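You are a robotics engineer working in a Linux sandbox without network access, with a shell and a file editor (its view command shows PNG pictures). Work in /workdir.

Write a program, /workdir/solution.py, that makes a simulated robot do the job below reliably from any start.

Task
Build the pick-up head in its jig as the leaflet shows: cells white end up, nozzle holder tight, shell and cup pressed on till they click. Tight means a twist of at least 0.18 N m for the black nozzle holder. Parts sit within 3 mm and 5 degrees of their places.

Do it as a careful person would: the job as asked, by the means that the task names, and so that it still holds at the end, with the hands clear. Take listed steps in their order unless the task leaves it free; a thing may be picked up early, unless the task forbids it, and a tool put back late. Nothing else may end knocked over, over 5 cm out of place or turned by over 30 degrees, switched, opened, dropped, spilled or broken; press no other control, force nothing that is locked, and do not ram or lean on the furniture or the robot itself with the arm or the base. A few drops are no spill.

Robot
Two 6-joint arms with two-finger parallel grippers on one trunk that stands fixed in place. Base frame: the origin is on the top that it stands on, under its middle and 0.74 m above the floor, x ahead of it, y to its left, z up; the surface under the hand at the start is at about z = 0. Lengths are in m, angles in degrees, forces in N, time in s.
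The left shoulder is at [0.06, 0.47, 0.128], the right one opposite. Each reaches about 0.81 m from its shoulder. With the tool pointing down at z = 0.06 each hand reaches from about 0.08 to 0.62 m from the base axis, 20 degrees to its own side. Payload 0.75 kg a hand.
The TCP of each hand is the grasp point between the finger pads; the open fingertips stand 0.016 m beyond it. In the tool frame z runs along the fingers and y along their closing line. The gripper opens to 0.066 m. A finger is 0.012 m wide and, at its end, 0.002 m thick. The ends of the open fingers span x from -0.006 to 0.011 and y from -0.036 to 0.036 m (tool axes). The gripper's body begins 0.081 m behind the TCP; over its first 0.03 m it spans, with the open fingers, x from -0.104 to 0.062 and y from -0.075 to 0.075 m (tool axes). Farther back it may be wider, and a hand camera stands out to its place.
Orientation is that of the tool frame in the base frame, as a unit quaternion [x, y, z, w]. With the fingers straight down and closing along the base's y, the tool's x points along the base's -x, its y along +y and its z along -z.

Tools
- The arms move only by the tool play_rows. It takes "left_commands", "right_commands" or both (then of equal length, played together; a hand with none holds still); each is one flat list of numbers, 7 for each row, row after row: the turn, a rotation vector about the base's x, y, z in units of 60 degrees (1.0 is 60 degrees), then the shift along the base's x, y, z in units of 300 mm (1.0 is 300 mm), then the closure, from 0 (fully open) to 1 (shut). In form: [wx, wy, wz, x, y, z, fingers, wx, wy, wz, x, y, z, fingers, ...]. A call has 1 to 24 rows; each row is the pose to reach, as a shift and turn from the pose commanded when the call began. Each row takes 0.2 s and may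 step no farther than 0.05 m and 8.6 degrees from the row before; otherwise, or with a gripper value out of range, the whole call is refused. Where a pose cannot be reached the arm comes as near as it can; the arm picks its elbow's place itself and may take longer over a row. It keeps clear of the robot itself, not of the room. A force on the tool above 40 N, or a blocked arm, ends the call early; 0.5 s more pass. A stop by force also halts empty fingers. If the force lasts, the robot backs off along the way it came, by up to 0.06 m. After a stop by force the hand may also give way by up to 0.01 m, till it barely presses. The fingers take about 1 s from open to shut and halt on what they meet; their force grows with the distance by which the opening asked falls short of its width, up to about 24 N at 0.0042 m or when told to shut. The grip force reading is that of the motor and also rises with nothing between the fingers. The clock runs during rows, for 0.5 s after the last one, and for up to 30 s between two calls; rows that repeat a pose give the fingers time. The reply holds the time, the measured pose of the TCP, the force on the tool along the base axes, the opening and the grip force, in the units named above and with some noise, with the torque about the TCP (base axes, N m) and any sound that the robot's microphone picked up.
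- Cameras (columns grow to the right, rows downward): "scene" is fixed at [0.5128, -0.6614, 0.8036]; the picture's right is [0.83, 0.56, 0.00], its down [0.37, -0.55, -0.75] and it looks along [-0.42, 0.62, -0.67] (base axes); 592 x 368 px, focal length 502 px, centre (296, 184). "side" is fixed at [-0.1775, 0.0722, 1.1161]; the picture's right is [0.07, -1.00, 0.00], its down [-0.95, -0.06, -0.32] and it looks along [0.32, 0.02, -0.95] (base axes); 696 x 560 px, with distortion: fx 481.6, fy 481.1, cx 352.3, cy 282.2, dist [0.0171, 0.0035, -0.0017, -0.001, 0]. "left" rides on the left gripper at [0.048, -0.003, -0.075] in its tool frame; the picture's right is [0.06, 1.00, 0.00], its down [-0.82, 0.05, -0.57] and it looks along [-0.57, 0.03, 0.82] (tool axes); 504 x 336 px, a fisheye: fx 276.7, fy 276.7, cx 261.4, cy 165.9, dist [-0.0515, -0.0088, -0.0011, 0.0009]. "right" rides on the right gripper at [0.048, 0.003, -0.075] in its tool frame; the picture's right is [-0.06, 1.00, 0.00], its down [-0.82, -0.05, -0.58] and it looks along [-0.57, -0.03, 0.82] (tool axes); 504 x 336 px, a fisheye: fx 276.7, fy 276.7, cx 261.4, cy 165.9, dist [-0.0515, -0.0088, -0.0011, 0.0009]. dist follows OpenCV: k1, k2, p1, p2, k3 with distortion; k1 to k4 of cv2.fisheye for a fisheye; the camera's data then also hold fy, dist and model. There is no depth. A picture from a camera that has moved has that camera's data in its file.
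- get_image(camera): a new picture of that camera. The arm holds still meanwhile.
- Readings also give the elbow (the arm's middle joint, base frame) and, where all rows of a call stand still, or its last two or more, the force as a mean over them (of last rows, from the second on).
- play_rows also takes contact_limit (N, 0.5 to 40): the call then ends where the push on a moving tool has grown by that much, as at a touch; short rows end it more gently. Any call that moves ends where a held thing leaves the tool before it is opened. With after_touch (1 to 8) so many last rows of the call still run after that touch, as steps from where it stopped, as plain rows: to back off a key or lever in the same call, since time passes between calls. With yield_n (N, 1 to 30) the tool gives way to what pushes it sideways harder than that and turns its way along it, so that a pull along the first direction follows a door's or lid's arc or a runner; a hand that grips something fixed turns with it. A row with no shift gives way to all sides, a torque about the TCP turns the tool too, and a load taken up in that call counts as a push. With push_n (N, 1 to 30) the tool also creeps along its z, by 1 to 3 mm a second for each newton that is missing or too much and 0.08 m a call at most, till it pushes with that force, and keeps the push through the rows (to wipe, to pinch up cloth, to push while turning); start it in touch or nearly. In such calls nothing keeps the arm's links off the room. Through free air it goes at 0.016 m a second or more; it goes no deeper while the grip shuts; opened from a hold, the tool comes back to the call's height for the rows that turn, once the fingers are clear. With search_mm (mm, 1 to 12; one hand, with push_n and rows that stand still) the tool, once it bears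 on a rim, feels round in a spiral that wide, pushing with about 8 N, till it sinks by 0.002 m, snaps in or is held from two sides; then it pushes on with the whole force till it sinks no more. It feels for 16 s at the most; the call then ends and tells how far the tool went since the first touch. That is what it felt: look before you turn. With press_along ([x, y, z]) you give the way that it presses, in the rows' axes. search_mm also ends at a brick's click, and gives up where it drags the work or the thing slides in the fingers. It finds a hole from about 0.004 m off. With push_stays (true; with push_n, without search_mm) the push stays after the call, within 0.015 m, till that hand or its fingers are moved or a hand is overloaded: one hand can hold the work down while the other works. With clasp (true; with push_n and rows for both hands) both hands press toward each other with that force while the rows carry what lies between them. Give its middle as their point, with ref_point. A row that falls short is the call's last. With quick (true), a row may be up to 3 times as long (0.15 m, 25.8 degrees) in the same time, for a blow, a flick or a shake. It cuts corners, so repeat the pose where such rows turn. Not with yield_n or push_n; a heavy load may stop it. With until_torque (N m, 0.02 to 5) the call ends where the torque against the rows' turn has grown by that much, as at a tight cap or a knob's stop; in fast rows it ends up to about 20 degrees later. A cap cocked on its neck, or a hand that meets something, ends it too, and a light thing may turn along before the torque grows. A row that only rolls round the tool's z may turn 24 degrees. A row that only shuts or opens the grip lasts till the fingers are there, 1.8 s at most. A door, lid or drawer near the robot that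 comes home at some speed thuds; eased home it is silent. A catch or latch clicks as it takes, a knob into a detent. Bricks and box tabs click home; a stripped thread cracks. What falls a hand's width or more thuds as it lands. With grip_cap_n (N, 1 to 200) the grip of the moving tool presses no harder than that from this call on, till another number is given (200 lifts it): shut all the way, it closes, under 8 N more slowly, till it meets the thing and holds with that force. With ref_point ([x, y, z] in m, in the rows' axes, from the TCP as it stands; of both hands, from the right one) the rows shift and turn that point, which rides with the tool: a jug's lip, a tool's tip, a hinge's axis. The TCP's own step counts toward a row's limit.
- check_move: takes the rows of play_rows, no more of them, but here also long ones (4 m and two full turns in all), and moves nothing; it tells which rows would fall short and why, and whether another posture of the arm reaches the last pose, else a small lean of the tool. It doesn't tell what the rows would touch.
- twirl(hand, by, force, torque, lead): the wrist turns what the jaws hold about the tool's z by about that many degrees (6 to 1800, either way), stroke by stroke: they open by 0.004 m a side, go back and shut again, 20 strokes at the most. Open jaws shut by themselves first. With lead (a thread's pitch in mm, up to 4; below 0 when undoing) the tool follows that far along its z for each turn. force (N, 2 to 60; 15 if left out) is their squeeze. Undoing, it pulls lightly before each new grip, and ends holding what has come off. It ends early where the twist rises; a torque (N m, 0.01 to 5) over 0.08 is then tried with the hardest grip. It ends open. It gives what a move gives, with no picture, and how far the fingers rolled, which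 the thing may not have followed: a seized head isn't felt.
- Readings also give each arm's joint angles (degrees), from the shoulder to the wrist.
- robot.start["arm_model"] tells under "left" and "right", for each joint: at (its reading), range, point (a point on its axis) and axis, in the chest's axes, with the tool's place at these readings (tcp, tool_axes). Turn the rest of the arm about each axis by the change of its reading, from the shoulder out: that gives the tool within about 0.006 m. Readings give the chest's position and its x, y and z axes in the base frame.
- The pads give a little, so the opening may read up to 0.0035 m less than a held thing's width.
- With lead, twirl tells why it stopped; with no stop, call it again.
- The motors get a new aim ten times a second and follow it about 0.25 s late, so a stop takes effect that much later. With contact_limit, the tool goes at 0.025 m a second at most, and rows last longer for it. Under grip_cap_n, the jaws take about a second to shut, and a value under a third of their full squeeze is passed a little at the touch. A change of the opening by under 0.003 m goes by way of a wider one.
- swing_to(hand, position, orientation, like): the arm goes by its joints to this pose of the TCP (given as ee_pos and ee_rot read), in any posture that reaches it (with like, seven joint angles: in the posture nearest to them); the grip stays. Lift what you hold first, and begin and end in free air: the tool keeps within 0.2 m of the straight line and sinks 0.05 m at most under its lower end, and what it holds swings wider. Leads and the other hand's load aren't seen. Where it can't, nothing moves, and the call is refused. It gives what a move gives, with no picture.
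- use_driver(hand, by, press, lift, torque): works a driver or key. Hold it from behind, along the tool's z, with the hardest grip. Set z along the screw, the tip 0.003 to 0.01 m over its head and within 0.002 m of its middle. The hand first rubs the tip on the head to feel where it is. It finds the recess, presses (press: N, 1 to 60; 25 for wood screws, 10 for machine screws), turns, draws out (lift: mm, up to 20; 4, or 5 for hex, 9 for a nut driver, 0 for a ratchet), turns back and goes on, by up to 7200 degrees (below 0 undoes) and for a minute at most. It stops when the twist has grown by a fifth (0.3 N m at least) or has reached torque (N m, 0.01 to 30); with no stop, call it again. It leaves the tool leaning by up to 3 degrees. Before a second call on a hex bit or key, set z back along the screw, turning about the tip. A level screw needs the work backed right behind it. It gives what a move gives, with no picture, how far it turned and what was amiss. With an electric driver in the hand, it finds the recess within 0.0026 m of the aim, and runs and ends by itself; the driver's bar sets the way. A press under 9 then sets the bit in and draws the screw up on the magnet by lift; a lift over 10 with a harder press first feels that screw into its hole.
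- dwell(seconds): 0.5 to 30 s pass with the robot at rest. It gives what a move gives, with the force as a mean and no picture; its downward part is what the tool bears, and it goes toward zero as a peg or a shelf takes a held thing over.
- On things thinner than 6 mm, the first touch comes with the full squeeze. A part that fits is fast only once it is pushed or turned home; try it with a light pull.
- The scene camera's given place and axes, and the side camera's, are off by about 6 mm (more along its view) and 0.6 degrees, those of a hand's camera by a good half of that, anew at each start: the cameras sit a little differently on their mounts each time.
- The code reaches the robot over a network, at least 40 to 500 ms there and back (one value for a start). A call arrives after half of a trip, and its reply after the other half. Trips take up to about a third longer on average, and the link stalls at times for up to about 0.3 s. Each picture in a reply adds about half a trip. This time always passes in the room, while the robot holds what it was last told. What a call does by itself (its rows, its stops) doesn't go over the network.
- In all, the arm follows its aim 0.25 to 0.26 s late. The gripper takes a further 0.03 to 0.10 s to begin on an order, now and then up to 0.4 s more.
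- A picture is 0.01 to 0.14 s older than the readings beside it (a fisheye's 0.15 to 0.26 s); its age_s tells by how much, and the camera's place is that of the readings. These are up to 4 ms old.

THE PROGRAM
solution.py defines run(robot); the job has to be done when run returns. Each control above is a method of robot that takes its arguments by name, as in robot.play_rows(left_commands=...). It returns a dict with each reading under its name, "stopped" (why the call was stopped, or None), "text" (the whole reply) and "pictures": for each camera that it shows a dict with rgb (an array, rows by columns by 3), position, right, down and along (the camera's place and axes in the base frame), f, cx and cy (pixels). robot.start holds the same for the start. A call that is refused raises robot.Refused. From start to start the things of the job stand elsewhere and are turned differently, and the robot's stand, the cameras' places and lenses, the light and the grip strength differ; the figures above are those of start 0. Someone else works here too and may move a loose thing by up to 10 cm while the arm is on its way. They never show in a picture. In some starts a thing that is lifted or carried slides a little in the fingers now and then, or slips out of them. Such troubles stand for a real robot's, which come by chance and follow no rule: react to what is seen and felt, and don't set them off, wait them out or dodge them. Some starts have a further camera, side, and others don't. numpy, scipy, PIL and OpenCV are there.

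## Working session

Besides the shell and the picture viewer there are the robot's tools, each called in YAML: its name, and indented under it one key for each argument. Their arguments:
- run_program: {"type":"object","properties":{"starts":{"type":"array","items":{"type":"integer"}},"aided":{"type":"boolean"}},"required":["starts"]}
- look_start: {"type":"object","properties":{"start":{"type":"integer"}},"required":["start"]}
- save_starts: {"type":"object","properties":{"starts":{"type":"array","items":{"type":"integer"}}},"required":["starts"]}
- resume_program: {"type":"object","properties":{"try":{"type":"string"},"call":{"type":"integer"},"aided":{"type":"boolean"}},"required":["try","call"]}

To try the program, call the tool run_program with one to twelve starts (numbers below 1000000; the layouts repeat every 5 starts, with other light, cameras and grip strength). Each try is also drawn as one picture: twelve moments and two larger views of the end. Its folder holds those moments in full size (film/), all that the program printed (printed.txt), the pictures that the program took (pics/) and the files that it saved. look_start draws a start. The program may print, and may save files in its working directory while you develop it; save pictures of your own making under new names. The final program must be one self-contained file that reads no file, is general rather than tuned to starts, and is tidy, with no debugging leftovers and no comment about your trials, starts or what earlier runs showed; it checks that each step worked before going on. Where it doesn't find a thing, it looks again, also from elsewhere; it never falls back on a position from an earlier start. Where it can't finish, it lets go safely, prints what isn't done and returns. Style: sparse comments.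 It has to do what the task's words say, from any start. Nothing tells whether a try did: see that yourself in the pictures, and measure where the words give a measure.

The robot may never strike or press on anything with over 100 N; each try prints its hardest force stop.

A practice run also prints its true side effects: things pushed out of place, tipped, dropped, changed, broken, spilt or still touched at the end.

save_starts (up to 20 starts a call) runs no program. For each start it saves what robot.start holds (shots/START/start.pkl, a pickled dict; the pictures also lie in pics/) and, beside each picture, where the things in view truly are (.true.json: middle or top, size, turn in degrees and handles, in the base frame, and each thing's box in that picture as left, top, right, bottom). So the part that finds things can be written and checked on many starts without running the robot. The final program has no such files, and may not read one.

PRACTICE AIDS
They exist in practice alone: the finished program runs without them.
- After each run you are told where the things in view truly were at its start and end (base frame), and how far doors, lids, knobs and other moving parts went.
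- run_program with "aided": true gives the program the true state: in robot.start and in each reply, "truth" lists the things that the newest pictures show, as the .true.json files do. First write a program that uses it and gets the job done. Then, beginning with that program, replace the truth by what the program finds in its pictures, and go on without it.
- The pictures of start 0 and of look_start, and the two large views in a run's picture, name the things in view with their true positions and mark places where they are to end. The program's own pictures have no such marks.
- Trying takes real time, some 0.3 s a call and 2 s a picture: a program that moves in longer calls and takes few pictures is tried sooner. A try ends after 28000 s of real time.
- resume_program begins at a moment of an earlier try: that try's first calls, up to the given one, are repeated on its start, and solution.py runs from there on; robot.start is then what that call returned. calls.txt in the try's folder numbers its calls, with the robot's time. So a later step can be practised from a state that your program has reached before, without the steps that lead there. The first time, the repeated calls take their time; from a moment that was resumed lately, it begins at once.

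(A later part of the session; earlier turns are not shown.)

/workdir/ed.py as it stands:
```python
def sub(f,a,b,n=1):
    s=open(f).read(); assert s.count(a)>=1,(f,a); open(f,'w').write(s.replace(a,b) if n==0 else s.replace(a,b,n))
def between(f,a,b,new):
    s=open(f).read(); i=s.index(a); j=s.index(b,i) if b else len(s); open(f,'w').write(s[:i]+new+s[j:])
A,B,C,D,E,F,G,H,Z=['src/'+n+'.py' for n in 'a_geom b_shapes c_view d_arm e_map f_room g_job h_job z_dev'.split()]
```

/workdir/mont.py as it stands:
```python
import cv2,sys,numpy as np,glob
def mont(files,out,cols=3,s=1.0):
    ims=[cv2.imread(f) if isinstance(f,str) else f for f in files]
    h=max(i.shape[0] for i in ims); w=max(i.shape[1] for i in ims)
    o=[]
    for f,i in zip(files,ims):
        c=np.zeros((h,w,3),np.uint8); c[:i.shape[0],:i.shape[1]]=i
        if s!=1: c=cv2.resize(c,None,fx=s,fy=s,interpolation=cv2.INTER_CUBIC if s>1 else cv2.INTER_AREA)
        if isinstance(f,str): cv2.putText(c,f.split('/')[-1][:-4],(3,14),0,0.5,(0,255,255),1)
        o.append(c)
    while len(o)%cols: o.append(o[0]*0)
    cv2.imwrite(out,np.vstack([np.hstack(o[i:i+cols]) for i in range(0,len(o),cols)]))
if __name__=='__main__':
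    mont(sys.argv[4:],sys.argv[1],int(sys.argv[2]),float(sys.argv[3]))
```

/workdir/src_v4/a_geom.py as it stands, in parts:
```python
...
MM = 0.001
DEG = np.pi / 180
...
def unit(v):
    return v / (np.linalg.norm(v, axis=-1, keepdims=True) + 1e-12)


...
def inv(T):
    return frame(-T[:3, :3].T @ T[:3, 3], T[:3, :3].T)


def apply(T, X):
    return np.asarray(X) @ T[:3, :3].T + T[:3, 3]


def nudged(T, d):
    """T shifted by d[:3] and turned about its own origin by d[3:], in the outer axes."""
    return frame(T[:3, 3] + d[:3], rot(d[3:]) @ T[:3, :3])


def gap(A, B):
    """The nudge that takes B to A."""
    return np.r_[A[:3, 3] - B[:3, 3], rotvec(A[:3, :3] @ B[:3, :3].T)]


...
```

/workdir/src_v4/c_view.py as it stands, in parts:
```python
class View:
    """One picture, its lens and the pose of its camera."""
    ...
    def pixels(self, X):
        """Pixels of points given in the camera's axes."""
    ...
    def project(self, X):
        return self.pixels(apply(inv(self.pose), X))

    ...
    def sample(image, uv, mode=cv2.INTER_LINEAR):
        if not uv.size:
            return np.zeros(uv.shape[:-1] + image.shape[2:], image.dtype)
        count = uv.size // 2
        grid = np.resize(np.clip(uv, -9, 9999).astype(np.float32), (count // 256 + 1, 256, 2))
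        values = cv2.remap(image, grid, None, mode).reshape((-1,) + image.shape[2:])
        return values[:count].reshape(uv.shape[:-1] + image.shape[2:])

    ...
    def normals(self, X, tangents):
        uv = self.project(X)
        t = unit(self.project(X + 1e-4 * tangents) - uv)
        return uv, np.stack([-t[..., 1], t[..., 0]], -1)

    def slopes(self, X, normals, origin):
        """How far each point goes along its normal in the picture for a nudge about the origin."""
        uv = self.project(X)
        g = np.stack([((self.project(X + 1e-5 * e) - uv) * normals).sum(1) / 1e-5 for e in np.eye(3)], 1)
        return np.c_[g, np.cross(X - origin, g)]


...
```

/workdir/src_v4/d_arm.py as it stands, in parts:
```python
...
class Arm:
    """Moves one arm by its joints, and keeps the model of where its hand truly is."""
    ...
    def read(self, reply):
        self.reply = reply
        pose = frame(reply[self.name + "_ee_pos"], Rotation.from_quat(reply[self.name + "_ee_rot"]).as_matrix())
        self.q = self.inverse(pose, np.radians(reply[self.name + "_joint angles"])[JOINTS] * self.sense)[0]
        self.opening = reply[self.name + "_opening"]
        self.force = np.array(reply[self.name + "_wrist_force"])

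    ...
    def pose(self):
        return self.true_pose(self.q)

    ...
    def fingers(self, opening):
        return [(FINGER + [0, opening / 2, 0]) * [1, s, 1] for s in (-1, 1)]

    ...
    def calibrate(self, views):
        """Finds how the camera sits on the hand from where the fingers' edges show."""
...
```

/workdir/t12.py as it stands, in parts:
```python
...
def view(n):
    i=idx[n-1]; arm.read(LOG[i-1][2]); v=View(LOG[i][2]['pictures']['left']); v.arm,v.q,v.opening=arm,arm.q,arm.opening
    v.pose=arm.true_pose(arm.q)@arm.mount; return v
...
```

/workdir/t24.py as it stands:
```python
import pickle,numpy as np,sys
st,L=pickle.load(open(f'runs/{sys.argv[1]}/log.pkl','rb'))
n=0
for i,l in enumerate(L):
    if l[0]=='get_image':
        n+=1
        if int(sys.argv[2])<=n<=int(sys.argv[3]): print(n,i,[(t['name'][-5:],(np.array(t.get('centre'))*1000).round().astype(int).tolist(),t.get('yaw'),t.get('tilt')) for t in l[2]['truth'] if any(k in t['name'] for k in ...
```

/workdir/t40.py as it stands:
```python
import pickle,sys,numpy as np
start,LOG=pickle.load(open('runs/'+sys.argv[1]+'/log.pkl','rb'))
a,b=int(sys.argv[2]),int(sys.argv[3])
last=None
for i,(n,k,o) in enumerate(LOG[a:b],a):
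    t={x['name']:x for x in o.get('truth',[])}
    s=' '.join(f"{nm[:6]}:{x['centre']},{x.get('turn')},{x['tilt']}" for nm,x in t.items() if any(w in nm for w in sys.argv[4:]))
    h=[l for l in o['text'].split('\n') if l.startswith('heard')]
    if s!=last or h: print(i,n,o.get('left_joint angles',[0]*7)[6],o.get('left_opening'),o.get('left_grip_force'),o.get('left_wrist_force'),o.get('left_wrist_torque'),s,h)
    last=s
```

```bash
cd /workdir && python3 mont.py v/a.png 2 0.8 runs/047_start26/o012.jpg runs/047_start26/o014.jpg runs/047_start26/o015.jpg runs/047_start26/o019.jpg; python3 t24.py 047_start26 11 24 cell shell
```

```text
11 33 [(' cell', [64, 304, 29], 87.0, 0), (' cell', [61, 259, 29], 87.0, 0), ('shell', [243, 225, 35], -88.0, 0)]
12 35 [(' cell', [64, 304, 29], 87.0, 0), (' cell', [61, 259, 29], 87.0, 0), ('shell', [243, 225, 35], -88.0, 0)]
13 37 [(' cell', [64, 304, 29], 87.0, 0), (' cell', [61, 259, 29], 87.0, 0), ('shell', [243, 225, 35], -88.0, 0)]
14 42 [(' cell', [64, 304, 29], 87.0, 0), (' cell', [61, 259, 29], 87.0, 0), ('shell', [243, 225, 35], -88.0, 0)]
15 55 [(' cell', [60, 304, 29], 88.0, 0), (' cell', [59, 259, 62], 87.0, 0), ('shell', [243, 225, 35], -88.0, 0)]
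16 57 [(' cell', [60, 304, 29], 88.0, 0), (' cell', [96, 50, 111], 89.0, 1), ('shell', [243, 225, 35], -88.0, 0)]
17 59 [(' cell', [60, 304, 29], 88.0, 0), (' cell', [96, 50, 92], 90.0, 1), ('shell', [243, 225, 35], -88.0, 0)]
18 61 [(' cell', [60, 304, 29], 88.0, 0), (' cell', [97, 49, 72], 89.0, 1), ('shell', [243, 225, 35], -88.0, 0)]
19 64 [(' cell', [60, 304, 29], 88.0, 0), (' cell', [97, 50, 65], 89.0, 1), ('shell', [243, 225, 35], -88.0, 0)]
20 77 [(' cell', [60, 304, 29], 88.0, 0), (' cell', [98, 49, 65], 89.0, 1), ('shell', [243, 225, 35], -88.0, 0)]
21 94 [(' cell', [60, 304, 29], 88.0, 0), (' cell', [97, 50, 65], 89.0, 1), ('shell', [243, 225, 35], -88.0, 0)]
22 113 [(' cell', [60, 304, 29], 88.0, 0), (' cell', [97, 50, 65], 89.0, 1), ('shell', [243, 225, 35], -88.0, 0)]
23 132 [(' cell', [60, 304, 29], 88.0, 0), (' cell', [96, 50, 65], 89.0, 1), ('shell', [243, 225, 35], -88.0, 0)]
24 154 [(' cell', [60, 304, 29], 88.0, 0), (' cell', [96, 50, 64], 89.0, 1), ('shell', [243, 225, 35], -88.0, 0)]
```

View /workdir/v/a.png

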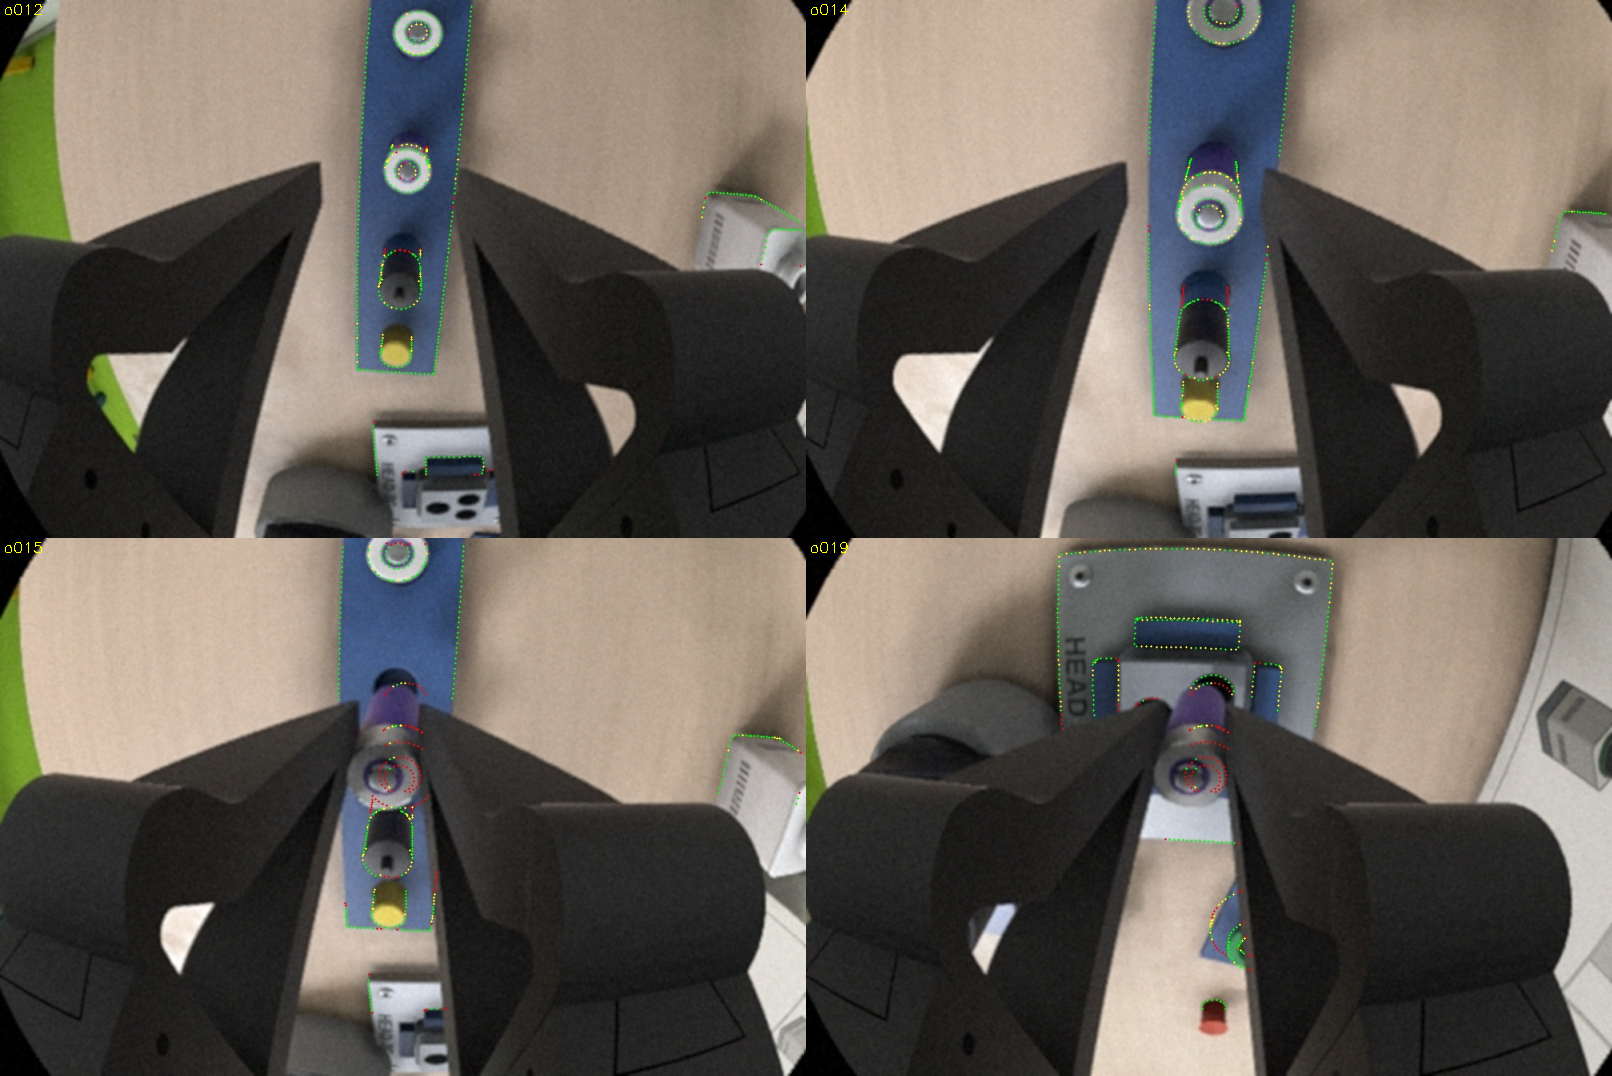

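```bash
cd /workdir && cat t28.py t6.py; cat > t41.py <<'E'
import sys,pickle,glob,numpy as np,cv2
src=''.join(open(f).read() for f in sorted(glob.glob('src/*.py')) if 'z_dev' not in f)
def say(*a): pass
exec(src)
np.set_printoptions(suppress=True,precision=2,linewidth=200)
U6=np.array([MM]*3+[DEG]*3)
def load(run):
    st,L=pickle.load(open(f'runs/{run}/log.pkl','rb'))
    class R:
        start=st
        def swing_to(s,**k): return st
    arms={n:Arm(R(),n) for n in('left','right')}
    views={n:[] for n in arms}; last=st
    for n,k,o in L:
        if n=='get_image':
            a=arms[k['camera']]; a.read(last); v=View(o['pictures'][a.name]); v.arm,v.q,v.opening=a,a.q,a.opening; views[a.name].append(v)
        else: last=o
    return arms,views
if __name__=='__main__':
  for run in sys.argv[1:]:
    arms,views=load(run)
    for n,a in arms.items():
        nom=a.mount; a.calibrate(views[n][:5]); print(run,n,gap(a.mount,nom)/U6, views[n][0].opening)
        if len(sys.argv)==2:
            v=views[n][2]; im=cv2.resize(v.rgb[:,:,::-1],None,fx=2,fy=2,interpolation=cv2.INTER_CUBIC)
            for M,col in((nom,(255,0,0)),(a.mount,(0,255,0))):
              for c in a.fingers(v.opening):
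                X=np.linspace(c[:3],c[1:4],20).reshape(-1,3)
                for p in v.pixels(apply(inv(M),X)): cv2.circle(im,tuple(np.round((p+.5)*2-.5).astype(int)),1,col,-1)
            cv2.imwrite(f'v/cal_{n}.png',im)
E
python3 t41.py 047_start26; python3 mont.py v/a.png 2 1 v/cal_left.png v/cal_right.png; python3 t41.py $(ls runs | grep "^04[67]")
```

```text
import sys,pickle,time,base64
from solution import *
import solution as S
class End(BaseException): pass
class Replay:
    Refused=type('Refused',(Exception,),{})
    def __init__(s,run,i=0,last=10**6):
        s.start,s.log=pickle.load(open(f'runs/{run}/log.pkl','rb')); s.i=i; s.last=last; s.prev=s.start
    def find(s,f):
        for j in range(s.i,len(s.log)):
            if f(s.log[j]): return j
        raise End
    def before(s):
        j=s.find(lambda l:l[0]=='get_image')
        while s.log[j][0]=='get_image': j-=1
        return s.log[j][2]
    def __getattr__(s,name):
        def call(**k):
            p=s.find(lambda l:l[0]=='get_image')
            if name=='get_image':
                s.i=p+1
                if sum(l[0]=='get_image' for l in s.log[:s.i])>s.last: raise End
                return s.log[p][2]
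            g=min([j for j in range(s.i,p) if 'grip_cap_n' in s.log[j][1]]+[p])
            if 'grip_cap_n' in k and g<p: s.i=g+1; s.prev=s.log[g][2]
            elif s.i<g: s.prev=s.log[s.i][2]; s.i+=1
            return s.prev
        return call
def replay(run,last,state=None,call=0,quiet=('route','sink','step','roll','press','tighten')):
    R=Replay(run,call,last); tap=Tap(R); LOG[:]=R.log[:call]
    S.say=lambda *a: None if any(q in str(a[0]) for q in quiet) else print(*a)
    S.checkpoint=lambda *a: print('==',a[1])
    if not hasattr(Arm,'_p'): Arm._p=Arm.picture
    def picture(a): a.read(R.before()); return a._p()
    Arm.picture=picture
    w=cv2.imwrite; S.cv2.imwrite=lambda f,im:w('tmp/'+f.split('/')[-1],im)
    try:
        if state:
            S.STATE=base64.b64encode(open(f'runs/{run}/state_{state}.pkl','rb').read()); job=restore(tap)
            job.jig.seated=job.plate.seated=True
        else: job=Job(tap); job.survey()
        job.build()
    except End: pass
    finally: S.cv2.imwrite=w
    return job
if __name__=='__main__':
    a=sys.argv; replay(a[1],int(a[2]),*( (a[3],int(a[4])) if len(a)>3 else ()))
import solution as S, base64, sys, numpy as np
from solution import *
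def load(f):
    S.STATE=base64.b64encode(open(f,'rb').read()); return restore(None)
if __name__=='__main__':
  for f in sys.argv[1:]:
    job=load(f); print(job.room.foot)
    for b in job.map.known: print(b.kind,b.pose[:3,3]/MM,round(heading(b.pose)/DEG))
047_start26 left [ 0.7   3.8  -7.93  0.22  0.23 -0.57] 0.066
047_start26 right [ 0.47  4.42  0.4  -0.05  0.06  0.24] 0.066
046_start0 left [ 2.87  1.12 -3.99 -0.18 -0.18 -0.01] 0.066
046_start0 right [ 0.75  0.73 -0.5  -0.16  0.08  0.17] 0.066
046_start1 left [ 2.01 -3.59  0.62 -0.09 -0.01 -0.11] 0.066
046_start1 right [-1.66  4.95  7.92 -0.11  0.03  0.51] 0.066
046_start13 left [-0.95  2.01 -0.77 -0.03  0.01 -0.46] 0.0659
046_start13 right [-3.16  0.11  3.2   0.06  0.13  0.03] 0.0659
046_start17 left [-0.41  1.29 -3.65 -0.4   0.05 -0.06] 0.0659
046_start17 right [ 5.67  1.92 -1.56  0.    0.04 -0.14] 0.0659
046_start19 left [ 2.05  2.57  0.97 -0.29 -0.12 -0.01] 0.0659
046_start19 right [ 0.74  0.26 -4.06  0.2   0.07 -0.12] 0.0659
046_start2 left [-1.21  3.31  1.61 -0.44 -0.12 -0.  ] 0.066
046_start2 right [-3.57  1.95  6.29 -0.03 -0.12  0.04] 0.066
046_start3 left [ 1.76  1.74  1.81 -0.21 -0.01  0.19] 0.0659
046_start3 right [-0.96  1.1  -0.63 -0.23  0.01  0.13] 0.0659
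046_start4 left [ 2.02  0.14 -3.62 -0.35  0.15  0.33] 0.0659
046_start4 right [-0.1   0.42 -0.94  0.13 -0.11  0.09] 0.0659
046_start5 left [ 3.62 -1.65 -0.73 -0.16  0.1   0.12] 0.0661
046_start5 right [-1.85 -1.66 -1.97 -0.06  0.25  0.29] 0.0661
046_start7 left [-1.99  1.15  7.64  0.03 -0.   -0.46] 0.0661
046_start7 right [ 2.39  3.59 -7.85  0.08  0.2   0.04] 0.0661
047_start19 left [ 2.05  2.57  0.95 -0.3  -0.12 -0.01] 0.0659
047_start19 right [ 0.75  0.29 -4.07  0.21  0.06 -0.11] 0.0659
047_start20 left [ 4.83  0.95  3.06  0.04 -0.02 -0.36] 0.066
047_start20 right [ 1.21  1.13  1.05  0.04 -0.02  0.05] 0.066
047_start21 left [-4.06  3.44  3.34  0.06 -0.09  0.16] 0.066
047_start21 right [-0.67 -0.66  4.77  0.24 -0.16 -0.  ] 0.066
047_start22 left [ 4.35  2.67  1.76 -0.37 -0.04  0.04] 0.066
047_start22 right [-1.99  1.87 -0.76  0.06  0.16  0.15] 0.066
047_start23 left [-3.19  0.86  0.96 -0.12 -0.09 -0.21] 0.0659
047_start23 right [ 3.81  1.97  2.36  0.13 -0.08 -0.06] 0.0659
047_start24 left [ 6.34  2.14 -2.26  0.23 -0.18 -0.29] 0.066
047_start24 right [ 0.07  3.98  5.71  0.13 -0.07  0.02] 0.066
047_start25 left [-4.14  4.49  6.19 -0.14  0.12  0.12] 0.0659
047_start25 right [ 4.11  5.11 -0.78 -0.23  0.19  0.55] 0.0659
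047_start26 left [ 0.7   3.8  -7.93  0.22  0.23 -0.57] 0.066
047_start26 right [ 0.47  4.42  0.4  -0.05  0.06  0.24] 0.066
047_start27 left [-5.46  2.32  4.43 -0.15  0.1  -0.23] 0.0661
047_start27 right [-0.81  3.81 -1.09 -0.16  0.01 -0.05] 0.0661
047_start28 left [ 1.97 -0.71 -0.95 -0.05  0.02 -0.23] 0.0659
047_start28 right [-0.04  1.63  2.47 -0.02  0.06  0.21] 0.0659
047_start29 left [ 1.44  3.94  0.03 -0.53  0.06  0.08] 0.066
047_start29 right [ 5.26 -2.02 -1.95  0.02  0.04  0.17] 0.066
```

View /workdir/v/a.png

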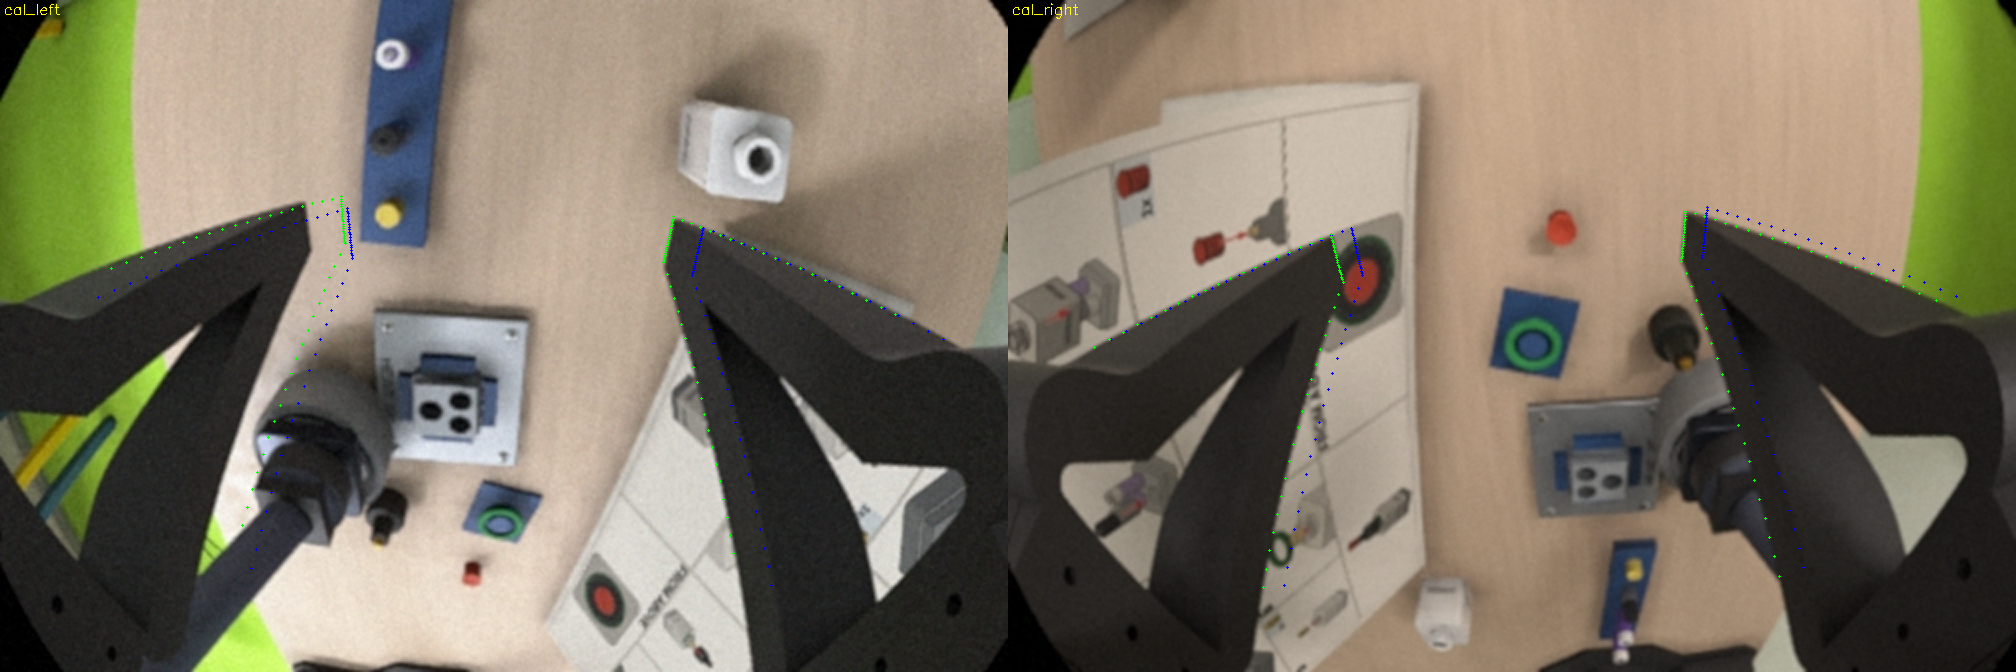

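```bash
cd /workdir && python3 t41.py $(ls runs | grep "^04[3467]") > v/cal_old.txt; cat > e1.py <<'E'
from ed import *
between(D,"    def calibrate(self",None,'''    def calibrate(self, views):
        """Finds how the camera sits on the hand from where the fingers' edges show."""
        spans = [(0, np.linspace(0.3, 0.95, 14)), (1, np.linspace(0.2, 0.8, 6)), (2, np.linspace(0.04, 0.7, 16))]
        X, t = (np.vstack(part) for part in zip(*[
            (c[i] + (c[i + 1] - c[i]) * along[:, None], np.tile(unit(c[i + 1] - c[i]) * s, (len(along), 1)))
            for s, c in zip((-1, 1), self.fingers(views[0].opening)) for i, along in spans]))
        shades, lens = [view.smooth.mean(-1) for view in views], views[0]
        lens.pose = self.mount
        # The fingers are what stays dark in every view.
        lightest, shifts = np.log(np.max(shades, 0) + 10), np.mgrid[-16:17, -16:17, -16:17].reshape(3, -1).T * MM
        uv, n = lens.project(X - shifts[:, None]), lens.normals(X, t)[1]
        rise = (lens.sample(lightest, uv + 3 * n) - lens.sample(lightest, uv - 3 * n)).clip(-0.5, 0.7)
        d = np.r_[shifts[rise.mean(1).argmax()], 0, 0, 0]
        prior = np.diag(np.r_[4 * MM, 4 * MM, 6 * MM, np.full(3, 0.4 * DEG)] ** -2.0) * 4
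        for width in (6, 4, 3, 2, 2):
            lens.pose = nudged(self.mount, d)
            uv, n = lens.normals(X, t)
            s, J = np.arange(-width - 1, width + 1.01, 0.25), -lens.slopes(X, n, lens.pose[:3, 3])
            A, b = prior, -prior @ d
            for shade in shades:
                line = lens.sample(shade, uv[:, None] + s[:, None] * n[:, None])
                rise = (line[:, 4:] - line[:, :-4]) * (line[:, :-4] < 110)
                weight = (rise - 0.7 * rise.max(1, keepdims=True)).clip(0) * (abs(s[2:-2] - s[2:-2][rise.argmax(1), None]) < 1.3)
                miss = weight @ s[2:-2] / (weight.sum(1) + 1e-9)
                weight = (rise.max(1) > 8) / (1 + (miss / (width / 4)) ** 2) * 2 / width
                A, b = A + J.T @ (J * weight[:, None]), b + J.T @ (weight * miss)
            d = d + np.linalg.solve(A, b)
        say('calibrate', d / U6, np.median(abs(miss)), (abs(miss) < 0.7).mean())
        self.mount = nudged(self.mount, d)
''')
E
python3 e1.py; sed -i 's/^def say(\*a): pass/def say(*a): print(" ",*[np.round(x,2) for x in a[2:]],end=" ")/' t41.py; time python3 t41.py $(ls runs | grep "^04[3467]") > v/cal_new.txt; paste v/cal_new.txt v/cal_old.txt | sed 's/  */ /g' | awk '{print}' | python3 -c "
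import sys,re,numpy as np
for l in sys.stdin:
    a,b=[np.array(x.split(),float) for x in re.findall(r'\[(.*?)\]',l)]
    w=l.split()
    if abs(a-b)[:3].max()>0.15 or float(w[1])<0.85: print(l.strip())
"; wc -l v/cal_new.txt
```

```text
0.08 0.78 043_start12 right [-0.71 -4.15 3.02 0.13 0.14 -0.03] 0.066	043_start12 right [-0.71 -4.15 3.01 0.12 0.14 -0.03] 0.066
0.11 0.81 043_start2 right [-3.57 1.93 6.28 -0.04 -0.11 0.03] 0.066	043_start2 right [-3.57 1.93 6.28 -0.04 -0.12 0.03] 0.066
0.11 0.82 043_start3 right [-0.96 1.11 -0.66 -0.23 0.01 0.13] 0.0659	043_start3 right [-0.96 1.12 -0.66 -0.23 0.01 0.13] 0.0659
0.18 0.82 043_start4 left [ 2.02 0.14 -3.62 -0.35 0.15 0.33] 0.0659	043_start4 left [ 2.02 0.14 -3.62 -0.35 0.15 0.33] 0.0659
0.31 0.76 043_start7 right [ 2.4 3.56 -7.94 0.07 0.2 0.02] 0.0661	043_start7 right [ 2.39 3.57 -7.94 0.07 0.2 0.03] 0.0661
0.07 0.76 044_start12 right [-0.71 -4.14 3.02 0.13 0.14 -0.03] 0.066	044_start12 right [-0.7 -4.13 3.02 0.14 0.14 -0.02] 0.066
0.07 0.82 044_start15 right [ 0.68 -0.34 -1.66 0.2 0.04 -0.17] 0.066	044_start15 right [ 0.67 -0.35 -1.67 0.2 0.04 -0.17] 0.066
0.16 0.76 044_start16 right [-4.21 0.24 2.51 0.35 -0.04 -0.31] 0.0661	044_start16 right [-4.2 0.24 2.51 0.35 -0.04 -0.32] 0.0661
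0.15 0.78 044_start17 right [ 5.68 1.91 -1.6 -0.01 0.03 -0.14] 0.0659	044_start17 right [ 5.69 1.92 -1.61 -0.01 0.03 -0.13] 0.0659
0.11 0.82 044_start18 left [-3.4 0.54 9.48 -0.08 0.03 -0.3 ] 0.0661	044_start18 left [-3.39 0.55 9.47 -0.08 0.02 -0.3 ] 0.0661
0.1 0.75 044_start18 right [-4.42 -2.48 10.83 -0.22 0. 0.28] 0.0661	044_start18 right [-4.42 -2.48 10.82 -0.22 0. 0.28] 0.0661
0.11 0.82 044_start2 right [-3.57 1.93 6.28 -0.04 -0.11 0.04] 0.066	044_start2 right [-3.57 1.93 6.28 -0.04 -0.12 0.04] 0.066
0.11 0.81 044_start3 right [-0.95 1.12 -0.65 -0.23 0.01 0.13] 0.0659	044_start3 right [-0.95 1.12 -0.65 -0.23 0. 0.13] 0.0659
0.16 0.83 044_start4 left [ 2.02 0.15 -3.61 -0.35 0.15 0.33] 0.0659	044_start4 left [ 2.02 0.15 -3.62 -0.35 0.15 0.33] 0.0659
0.3 0.76 044_start7 right [ 2.42 3.53 -7.94 0.06 0.19 0.02] 0.0661	044_start7 right [ 2.41 3.54 -7.93 0.06 0.19 0.02] 0.0661
0.1 0.82 046_start0 right [ 0.75 0.73 -0.49 -0.16 0.08 0.17] 0.066	046_start0 right [ 0.75 0.73 -0.5 -0.16 0.08 0.17] 0.066
0.14 0.71 046_start1 right [-1.67 4.94 7.91 -0.11 0.03 0.51] 0.066	046_start1 right [-1.66 4.95 7.92 -0.11 0.03 0.51] 0.066
0.11 0.82 046_start13 right [-3.16 0.12 3.21 0.06 0.12 0.03] 0.0659	046_start13 right [-3.16 0.11 3.2 0.06 0.13 0.03] 0.0659
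0.15 0.79 046_start17 right [ 5.66 1.92 -1.57 0.01 0.04 -0.14] 0.0659	046_start17 right [ 5.67 1.92 -1.56 0. 0.04 -0.14] 0.0659
0.12 0.79 046_start2 right [-3.57 1.95 6.29 -0.03 -0.11 0.04] 0.066	046_start2 right [-3.57 1.95 6.29 -0.03 -0.12 0.04] 0.066
0.13 0.79 046_start3 right [-0.96 1.1 -0.63 -0.24 0.01 0.12] 0.0659	046_start3 right [-0.96 1.1 -0.63 -0.23 0.01 0.13] 0.0659
0.18 0.83 046_start4 left [ 2.02 0.14 -3.62 -0.35 0.15 0.33] 0.0659	046_start4 left [ 2.02 0.14 -3.62 -0.35 0.15 0.33] 0.0659
0.09 0.83 046_start5 right [-1.85 -1.67 -1.97 -0.06 0.25 0.29] 0.0661	046_start5 right [-1.85 -1.66 -1.97 -0.06 0.25 0.29] 0.0661
0.3 0.76 046_start7 right [ 2.39 3.59 -7.85 0.08 0.2 0.04] 0.0661	046_start7 right [ 2.39 3.59 -7.85 0.08 0.2 0.04] 0.0661
0.13 0.81 047_start20 right [ 1.21 1.14 1.05 0.04 -0.02 0.06] 0.066	047_start20 right [ 1.21 1.13 1.05 0.04 -0.02 0.05] 0.066
0.21 0.81 047_start21 left [-4.06 3.45 3.34 0.06 -0.09 0.15] 0.066	047_start21 left [-4.06 3.44 3.34 0.06 -0.09 0.16] 0.066
0.15 0.79 047_start21 right [-0.67 -0.67 4.77 0.24 -0.16 -0. ] 0.066	047_start21 right [-0.67 -0.66 4.77 0.24 -0.16 -0. ] 0.066
0.14 0.79 047_start22 right [-1.99 1.87 -0.76 0.05 0.16 0.15] 0.066	047_start22 right [-1.99 1.87 -0.76 0.06 0.16 0.15] 0.066
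0.17 0.81 047_start23 left [-3.19 0.85 0.96 -0.12 -0.1 -0.22] 0.0659	047_start23 left [-3.19 0.86 0.96 -0.12 -0.09 -0.21] 0.0659
0.09 0.76 047_start23 right [ 3.81 1.97 2.35 0.12 -0.08 -0.06] 0.0659	047_start23 right [ 3.81 1.97 2.36 0.13 -0.08 -0.06] 0.0659
0.11 0.83 047_start25 left [-4.14 4.49 6.19 -0.14 0.12 0.12] 0.0659	047_start25 left [-4.14 4.49 6.19 -0.14 0.12 0.12] 0.0659
0.34 0.82 047_start26 left [-3.21 6.93 3.29 -0.1 0.19 -0.07] 0.066	047_start26 left [ 0.7 3.8 -7.93 0.22 0.23 -0.57] 0.066
0.17 0.74 047_start26 right [ 0.48 4.41 0.4 -0.05 0.06 0.24] 0.066	047_start26 right [ 0.47 4.42 0.4 -0.05 0.06 0.24] 0.066
0.1 0.81 047_start27 right [-0.81 3.81 -1.09 -0.16 0.01 -0.05] 0.0661	047_start27 right [-0.81 3.81 -1.09 -0.16 0.01 -0.05] 0.0661
0.11 0.78 047_start28 right [-0.03 1.63 2.47 -0.02 0.06 0.21] 0.0659	047_start28 right [-0.04 1.63 2.47 -0.02 0.06 0.21] 0.0659
78 v/cal_new.txt
real	1m4.045s
user	1m2.274s
sys	0m2.590s
```

```bash
cd /workdir && awk '/enter cell 0.78/{f=1} f' runs/047_start26/say.txt | grep -v "sink\|route" | cut -c1-190 | sed 's/None |//g; s/  */ /g; s/\(\.[0-9][0-9]\)[0-9]\{4,\}/\1/g' | awk '/ step| roll/{l=$0;n++;next}{if(n){print l, "("n")"; n=0}; print}' | head -120
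```

```text
 enter cell 0.78 0.8125 [124.38 -26.19 6.27] [0.99 0.14 0. ]
pick cell right 10.65 lean 50.0 yaw 179.60
 look136 c1386 [ 0.95 0.7 1.63 -0.01 -0.11 -0.38] jig:0.77 rack:0.92 end :0.94 seal:0.75 nozz:0.99 cell:0.74 cell:0.83 cup:0.88 filt:1.00 
 look137 c1388 [ 0.28 -0.16 -0.23 0.06 -0.02 -0.03] jig:0.77 seal:0.88 nozz:0.80 cell:0.59 cup:0.92 
 look138 c1392 [ 0.1 0.31 -0.55 -0.05 0.01 0.04] jig:0.62 seal:0.90 nozz:0.86 cell:0.52 cup:0.67 
 held 0.011 32.3 [-17.7 -0. 43.95] [43.87 0. ]
TROUBLE the right arm was stopped (stopped in row 3 (right hand): the held thing left the tool; the commanded pose is now the measured one) call 1396
 look139 c1407 [-3.46 0.96 -0.5 0.22 1.17 -0.04] rack:1.00 shel:0.98 pump:0.94 filt:0.93 
 look140 c1410 [ 2.19 0.84 0.1 0.33 -0.79 0.18] rack:0.90 jig:0.80 end :0.62 pump:0.77 filt:0.82 cell:0.74 
 look141 c1412 [ 0.89 -1.31 0.81 -0.3 -0.43 -0.1 ] rack:0.81 jig:0.74 shel:0.88 end :0.74 pump:0.80 filt:0.94 cell:0.90 
 look142 c1414 [ 0.37 -0.3 0.18 -0.19 -0.05 0.02] rack:0.98 jig:0.83 shel:0.98 end :0.60 seal:0.75 nozz:0.85 cell:0.81 filt:1.00 
 look143 c1416 [ 0.18 -0.03 -0.68 -0.08 0.04 -0.16] jig:0.84 end :0.82 seal:0.83 nozz:0.81 cell:0.50 cup:0.95 
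 look144 c1420 [-0.45 -1.12 0.36 -0.14 0.18 0.23] seal:0.82 cup:0.92 
 look145 c1423 [ 0.1 0.49 -0.28 0.04 -0.02 -0.1 ] seal:0.90 nozz:0.92 cup:0.87 
 look146 c1425 [ 0.18 0.45 0.05 0.1 -0.01 0. ] seal:0.95 nozz:0.86 cup:0.90 
 enter cell 0.80 0.77 [124.3 -26.36 5.73] [ 0.99 0.12 -0.04]
pick cell right 11.24 lean 90.0 yaw 6.91
 look147 c1427 [ 0.96 -0.52 -0.69 -0.08 0.01 0. ] jig:0.84 end :0.72 seal:0.77 cell:0.93 cup:0.97 cell:0.70 
 look148 c1429 [-0.19 -0.82 0.04 0.01 0.08 -0.09] jig:0.81 end :0.67 seal:0.59 cell:0.80 cell:0.70 cup:0.94 
 look149 c1433 [ 0.03 0.01 -0.01 0. 0.01 0.04] jig:0.78 end :0.50 seal:0.70 cell:0.75 cell:0.60 cup:0.91 
 held 0.0131 32.2 [39.89 -0. 18.7 ] [-57.3 0. ]
 look150 c1438 [-0.04 0.21 -0.27 -0.04 -0.05 -0.02] cell:0.68 jig:0.93 end :0.69 seal:0.70 cell:0.83 cup:0.93 held [39.27 0.01 19.95] [-57.29 -0.26]
insert cell 31.62
set down cell 10.48 [ 156.83 -125.69 7.1 ] 1.11e-16
 look151 c1442 [-0.5 -1.77 0.76 -0.1 0.06 0.2 ] cell:0.84 nozz:0.92 cup:0.94 held [39.24 -0.06 21.08] [-57.25 -0.19]
 look152 c1444 [-0.05 -0.35 -0.1 0.01 0.05 -0.04] cell:0.90 nozz:1.00 cup:0.91 held [39.24 -0.11 21.69] [-57.2 -0.13]
 look153 c1446 [-0.09 -0.06 -0.36 0.03 0.04 -0.02] cell:0.93 nozz:1.00 cup:0.90 held [39.21 -0.13 21.97] [-57.17 -0.1 ]
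 look154 c1448 [-0.19 -0.46 -0.29 0.06 0.05 -0.01] cell:0.96 cup:0.84 held [39.17 -0.15 22.15] [-57.14 -0.06]
 look155 c1451 [ 0.03 -0.08 -0.3 -0.01 -0.02 -0. ] cell:0.95 cup:0.95 held [39.13 -0.16 22.28] [-57.13 -0.05]
 step [ 0.23 0.77 -0.49] [-0.3 -0.1 6.9]  (7)
pick cell right 1.04 lean 50.0 yaw 74.15
 look156 c1466 [-0.14 1.11 0.35 0.14 -0.1 -0.07] seal:0.30 nozz:0.90 cup:0.98 cell:0.84 
 look157 c1469 [ 0.09 -0.95 -0.79 -0.08 0.04 -0.04] jig:0.00 nozz:0.78 cup:0.97 cell:0.77 
 look158 c1474 [ 0.25 0.26 -0.32 0.3 -0.2 0.02] seal:0.50 nozz:0.97 cup:0.88 cell:0.68 
 held 0.0129 32.0 [-24.53 -0. 37.3 ] [44.2 0. ]
TROUBLE the right arm cannot reach [ 0.15 -0.17 0.05] call 1481
set down cell 1.95 [150. 150. 0.] 1.0
 look159 c1487 [ 0.07 0.04 0.28 -0.42 0.17 -0.14] cell:0.66 rack:0.99 jig:0.92 shel:0.81 pump:0.89 filt:0.88 held [-24.57 -0.12 37.25] [44.18 -0.04]
 look160 c1489 [-0.3 0.1 0.29 -0.07 0.08 0.13] cell:0.68 jig:0.73 rack:0.97 shel:0.91 pump:0.86 filt:0.96 held [-24.6 -0.13 37.31] [44.19 -0.03]
TROUBLE the cell is not between the fingers call 1490
 look161 c1502 [-3.39 1.24 -0.3 0.05 0.96 -0.04] rack:0.99 jig:0.77 shel:0.98 pump:0.94 filt:1.00 
 look162 c1505 [ 2.24 0.85 0.01 0.43 -0.76 0.1 ] rack:0.84 jig:0.77 end :0.62 pump:0.77 filt:0.82 cell:0.90 
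 enter cell 0.59 0.61 [153.08 123.4 24.82] [-0.02 -0.16 0.99]
pick cell left 0.03 lean 0.0 yaw 270.14
 look163 c1507 [ 1.89 -0.34 -0.75 -0.18 -0.17 0.08] rack:0.98 jig:0.86 seal:0.74 cell:0.26 filt:0.96 
 enter cell 0.77 0.9 [155.11 115.79 6.52] [ 0.14 -0.99 0.03]
pick cell left 3.58 lean 65.0 yaw 277.83
 look164 c1509 [ 0.08 1.76 -1.31 0.14 0.1 -0.13] jig:0.94 rack:1.00 shel:0.98 cell:0.82 filt:1.00 
 look165 c1511 [-0.07 0.33 -0.11 -0.02 0.03 0.01] jig:0.93 rack:1.00 shel:0.00 cell:0.75 
 look166 c1515 [-0.02 0.06 -0.24 -0.05 0.01 -0.03] jig:0.94 rack:0.92 cell:0.80 
 held 0.0 25.1 [36.6 -0. 31.25] [-52.01 0. ]
TROUBLE the cell is not between the fingers call 1526
 look167 c1535 [-3.36 -2.54 1.43 -0.37 1.11 0.07] rack:1.00 jig:0.58 shel:1.00 pump:0.97 filt:0.93 
 look168 c1538 [ 2. 0.42 0.37 0.36 -0.9 0.17] rack:0.92 jig:0.73 end :0.61 pump:0.81 filt:0.82 cell:0.90 
 look169 c1540 [ 0.41 -1.07 1.28 -0.23 -0.31 -0.25] rack:0.74 jig:0.75 shel:0.89 end :0.68 pump:0.87 filt:0.94 cell:0.86 
 enter rack 0.67 0.75 [ 56.39 240.64 6.5 ] [ 0. -0. 1.]
 enter cell 0.54 0.5 [148.17 119.64 25.04] [-0.04 -0.15 0.99]
pick cell left 0.03 lean 0.0 yaw 260.10
 look170 c1542 [ 0.59 0.64 -1.27 0.05 -0.12 0.01] rack:1.00 jig:0.82 end :0.85 seal:0.74 cell:0.00 cell:0.73 filt:0.96 
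 enter cell 0.72 0.88 [149.58 115.52 6.81] [ 0.08 -1. 0.03]
pick cell left 3.87 lean 65.0 yaw 269.69
 look171 c1544 [-0.88 1.73 -1.48 0.29 0.09 -0.24] jig:0.81 rack:0.92 end :0.85 shel:0.00 cell:0.84 filt:0.96 
 look172 c1546 [ 0.15 0.34 -0.45 -0.06 0.12 -0. ] jig:0.79 rack:0.97 cell:0.81 
 look173 c1550 [ 0.2 0.14 -0.34 -0.04 0.1 -0.03] jig:0.87 rack:0.94 cell:0.73 
 held 0.0122 31.9 [38.26 0. 26.33] [-51.87 -0. ]
 look174 c1561 [-0.03 -0.18 0.14 -0.04 0.04 0.08] cell:0.55 jig:0.94 rack:1.00 held [38.4 -1.78 25.99] [-51.79 1.4 ]
insert cell 1.04
TROUBLE the left arm fell short call 1563
set down cell 1.24 [150. 150. 0.] 1.0
TROUBLE the left arm fell short call 1565
set down cell 1.23 [150. 150. 0.] 1.0
TROUBLE the left arm fell short call 1567
set down cell 1.24 [150. 150. 0.] 1.0
TROUBLE the left arm fell short call 1569
set down cell 1.24 [150. 150. 0.] 1.0
```

```bash
cd /workdir && awk '/checkpoint 1/{f=1} /merits/{if(f)exit} f' runs/047_start26/say.txt | cut -c1-170 | sed 's/None |//g; s/  */ /g' | tail -22; python3 t40.py 047_start26 1335 1360 cell | cut -c1-250; for s in 20 22; do awk '/checkpoint 5/{f=1} /checkpoint 6/{f=0} f' runs/047_start$s/say.txt | grep -v "route\|  step\|sink" | cut -c1-170 | sed 's/None |//g; s/  */ /g' | head -24; done
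```

```text
insert cell 0.14
 route 1 [0.3] 11
 look121 c1338 [ 1.2 0.19 -0.21 0.09 0.07 -0.05] cell:0.00 jig:0.92 end :0.50 seal:0.75 cell:0.71 held [-12.01 -0. 39.32] [19.65 0. ]
 look122 c1340 [ 0.02 0.12 -0.4 -0.06 0. 0.05] cell:0.00 jig:0.96 end :0.55 seal:0.78 cell:0.75 held [-12.01 -0. 39.32] [19.65 0. ]
 look123 c1342 [ 0.03 0. -0.31 -0.06 -0.02 -0.01] cell:0.80 jig:0.89 end :0.43 seal:0.73 held [ 4.23 -0.73 73.8 ] [10.71 -0.55]
 sink [ -0.44 15.44 -23.5 9.5 -0.53 -0.53] [-1. -1.4 2.5]
 sink [ -2.23 8.15 -35.45 5.4 -0.18 -0.42] [ 0. -10. 0.1]
 sink [ -0.86 1.96 -36.88 2.47 -0.01 -0.27] [ 1.2 -8.7 -1.3]
 sink [ -0.57 1.77 -37.49 0.76 0.22 0.05] [ 0.3 -8.8 -0.2]
 sink [ -0.47 1.26 -37.48 0.43 0.07 -0.05] [ 0.4 -6.8 -0.5]
 look124 c1347 [-0.38 -1.17 -0.03 -0.28 -0.02 0.18] cell:1.00 jig:0.72 end :0.85 seal:0.50 cup:1.00 held [32.22 0.15 65.03] [ 3.4 -0.91]
 sink [ -0.43 18.14 -20.83 7.52 -0.27 -0.06] [ 0.4 -6.8 -0.5]
 sink [ -0.65 6.54 -22.25 2.82 -0.23 -0.25] [ 1.2 -9.3 -0.1]
 sink [ -0.59 3.15 -22.48 1.44 0.02 -0.01] [ 0.9 -7.7 -0.2]
 sink [ -0.42 0.84 -21.77 0.39 -0.05 -0.18] [ 0.6 -8. -1. ]
 sink [ -0.22 0.94 -21.57 0.39 -0.05 -0.18] [ 0.9 -3.5 -1.1]
 sink [ 0.87 0.34 -22.87 -0.02 -0.13 -0.02] [ 1.3 -8.6 -0.6]
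 sink [ 0.87 0.35 -22.67 -0.1 -0.05 0.14] [-0.1 -3.8 -1.9]
 sink [ 0.47 0.35 -22.48 -0.02 0.03 0.06] [ 0.7 -4.2 -0.7]
 step [ 0.4 0.33 -18.49] [ 0.7 -4.2 -0.7] 
 route 1 [0.3] 7
 look125 c1360 [ 1.66 -0.07 0.58 0.07 -0.18 0.01] jig:0.83 end :0.94 shel:0.00 seal:0.77 nozz:0.07 cell:0.88 cup:1.00 
1335 get_image 0 None None None None purple:[0.099, 0.05, 0.039],None,0 []
== checkpoint 5 call 266 t None
pick seal ring left 0.01 lean 0.0 yaw 289.4898144438726
 look56 c268 [-0.85 0.1 -0.45 0. 0.05 0.1 ] jig:0.85 seal:0.90 nozz:0.85 cup:0.97 
 look57 c270 [-0.25 0.04 -0.48 0.03 -0. 0.03] jig:0.87 seal:0.84 nozz:0.95 cup:0.95 
 look58 c276 [ 0.33 -0.03 0.05 -0.04 -0.03 0.02] jig:0.80 seal:0.83 cup:0.97 
 look59 c278 [-0.32 -0.26 -0.08 -0.03 0.01 -0.13] jig:0.84 seal:0.85 cup:0.96 
 look60 c282 [ 0.08 0.05 -0.18 0.01 -0.01 0.05] jig:0.76 seal:0.77 cup:0.94 
 deepen 0.0023968654653769295 0.0053 [ 2. -1.6 6. ]
 deepen 0.002590444971205419 0.005 [ 0.4 -0.6 5.7]
 deepen 0.0025404423789011643 0.005 [-0.5 -0.3 7.6]
 held 0.0 17.0 [ 4.71 15.2 22.05] [-0.36 -0. ]
TROUBLE the seal ring is not between the fingers call 303
 look61 c312 [-0.24 0.81 -0.06 0.4 0.34 0.06] rack:1.00 jig:0.88 shel:0.93 
 look62 c315 [ 0.62 -0.47 1.31 -0.5 -0.37 0.04] rack:0.98 jig:0.88 shel:0.78 filt:0.87 
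 look63 c317 [ 0.04 -0.01 -0.02 0.02 -0.02 -0.04] rack:0.97 jig:0.90 shel:0.87 filt:0.94 
 look64 c319 [-0.17 -0.33 0.18 0.1 -0.03 0.05] rack:1.00 jig:0.94 shel:0.90 filt:0.85 
 look65 c321 [-0.19 -0.35 -0.4 0.15 -0.06 -0.16] rack:1.00 jig:0.86 shel:0.51 nozz:0.84 filt:0.55 cup:1.00 
 enter seal ring 0.6228751032222749 0.868421052631579 [162.07 -30.67 14.34] [-0.04 -0.02 1. ]
pick seal ring left 0.01 lean 0.0 yaw 270.00652703106334
 look66 c323 [-0.38 -0.11 -0.5 0.01 0.09 0.01] seal:0.87 nozz:0.84 cup:0.97 
 look67 c325 [-0.13 0.16 -0.23 0.07 0.05 0.06] seal:0.80 nozz:0.96 cup:0.97 
 look68 c332 [ 0.09 -0.05 0.16 -0. 0.02 0.01] seal:0.81 nozz:0.91 cup:0.95 
 look69 c334 [-0.1 0.05 0.02 0.01 -0.02 0.01] seal:0.87 nozz:0.84 
 look70 c340 [-0.01 0.23 -0.02 0.06 -0.04 -0.07] jig:0.80 seal:0.86 nozz:0.88 
== checkpoint 5 call 264 t None
pick seal ring right 0.65 lean 0.0 yaw 80.17862161559651
 look56 c267 [-0.27 -1.15 -0.45 -0.08 0.17 -0.13] jig:0.86 shel:1.00 seal:0.92 nozz:0.66 
 look57 c269 [ 0.07 -0.07 -0.32 0.01 -0.01 -0. ] jig:0.95 seal:0.81 nozz:0.91 
 look58 c275 [-0.02 0.08 0.08 0.09 -0.02 0.04] jig:0.91 seal:0.81 
 look59 c277 [ 0.01 0.03 -0.02 -0.04 -0. 0.02] jig:0.80 seal:0.76 
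 look60 c280 [-0.05 0. -0.16 0. -0.02 0. ] seal:0.73 
 held 0.0 20.5 [ 5.14 15.2 19. ] [-0.32 0. ]
TROUBLE the seal ring is not between the fingers call 288
 look61 c298 [-0.41 0.1 -0.62 0.2 0.34 -0.02] rack:1.00 jig:0.84 shel:0.82 nozz:0.86 
 look62 c301 [ 0.12 -0.18 0.23 0.03 -0.3 0.01] rack:1.00 jig:0.84 shel:0.82 filt:0.64 
 look63 c303 [ 0.08 0.12 0.24 -0.13 -0.13 -0.01] rack:0.98 jig:0.84 shel:0.85 nozz:0.85 filt:0.94 
 look64 c305 [ 0.22 -0.47 0.37 0.02 0.04 -0.06] rack:1.00 jig:0.94 shel:0.86 nozz:0.80 filt:0.68 
 look65 c307 [ 0.69 -0.91 -0.22 0.07 0.09 -0.03] jig:0.86 shel:0.35 nozz:0.92 filt:0.77 
 look66 c311 [-0.19 -0.32 0.53 -0.2 0.04 0.14] nozz:0.93 cup:0.95 
 enter seal ring 0.7658458593457155 0.8888888888888888 [ 48.82 -99.37 14.78] [ 0.07 -0.07 0.99]
pick seal ring right 0.92 lean 0.0 yaw 30.052963753275407
 look67 c314 [ 0.94 -0.29 -0.18 0.24 0.03 -0.3 ] jig:0.94 shel:0.67 seal:0.88 nozz:0.98 cup:0.97 
 look68 c316 [ 0.04 -0.36 -0.01 0. -0.03 0.03] jig:0.93 seal:0.86 nozz:0.91 cup:0.92 
 look69 c318 [ 0.03 0.01 -0.13 0.01 -0.01 0.1 ] seal:0.81 cup:0.96 
 look70 c324 [ 0.11 0.11 0.01 -0.01 0. -0.01] seal:0.80 
 held 0.0056 25.9 [ 4.84 15.2 18.47] [0. 0.]
 look71 c338 [-0.06 0.04 -0.06 0.03 0.02 -0.02] seal:0.83 cup:0.96 held [ 4.01 14.63 19.09] [0.26 0.64]
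insert seal ring 0.54
```

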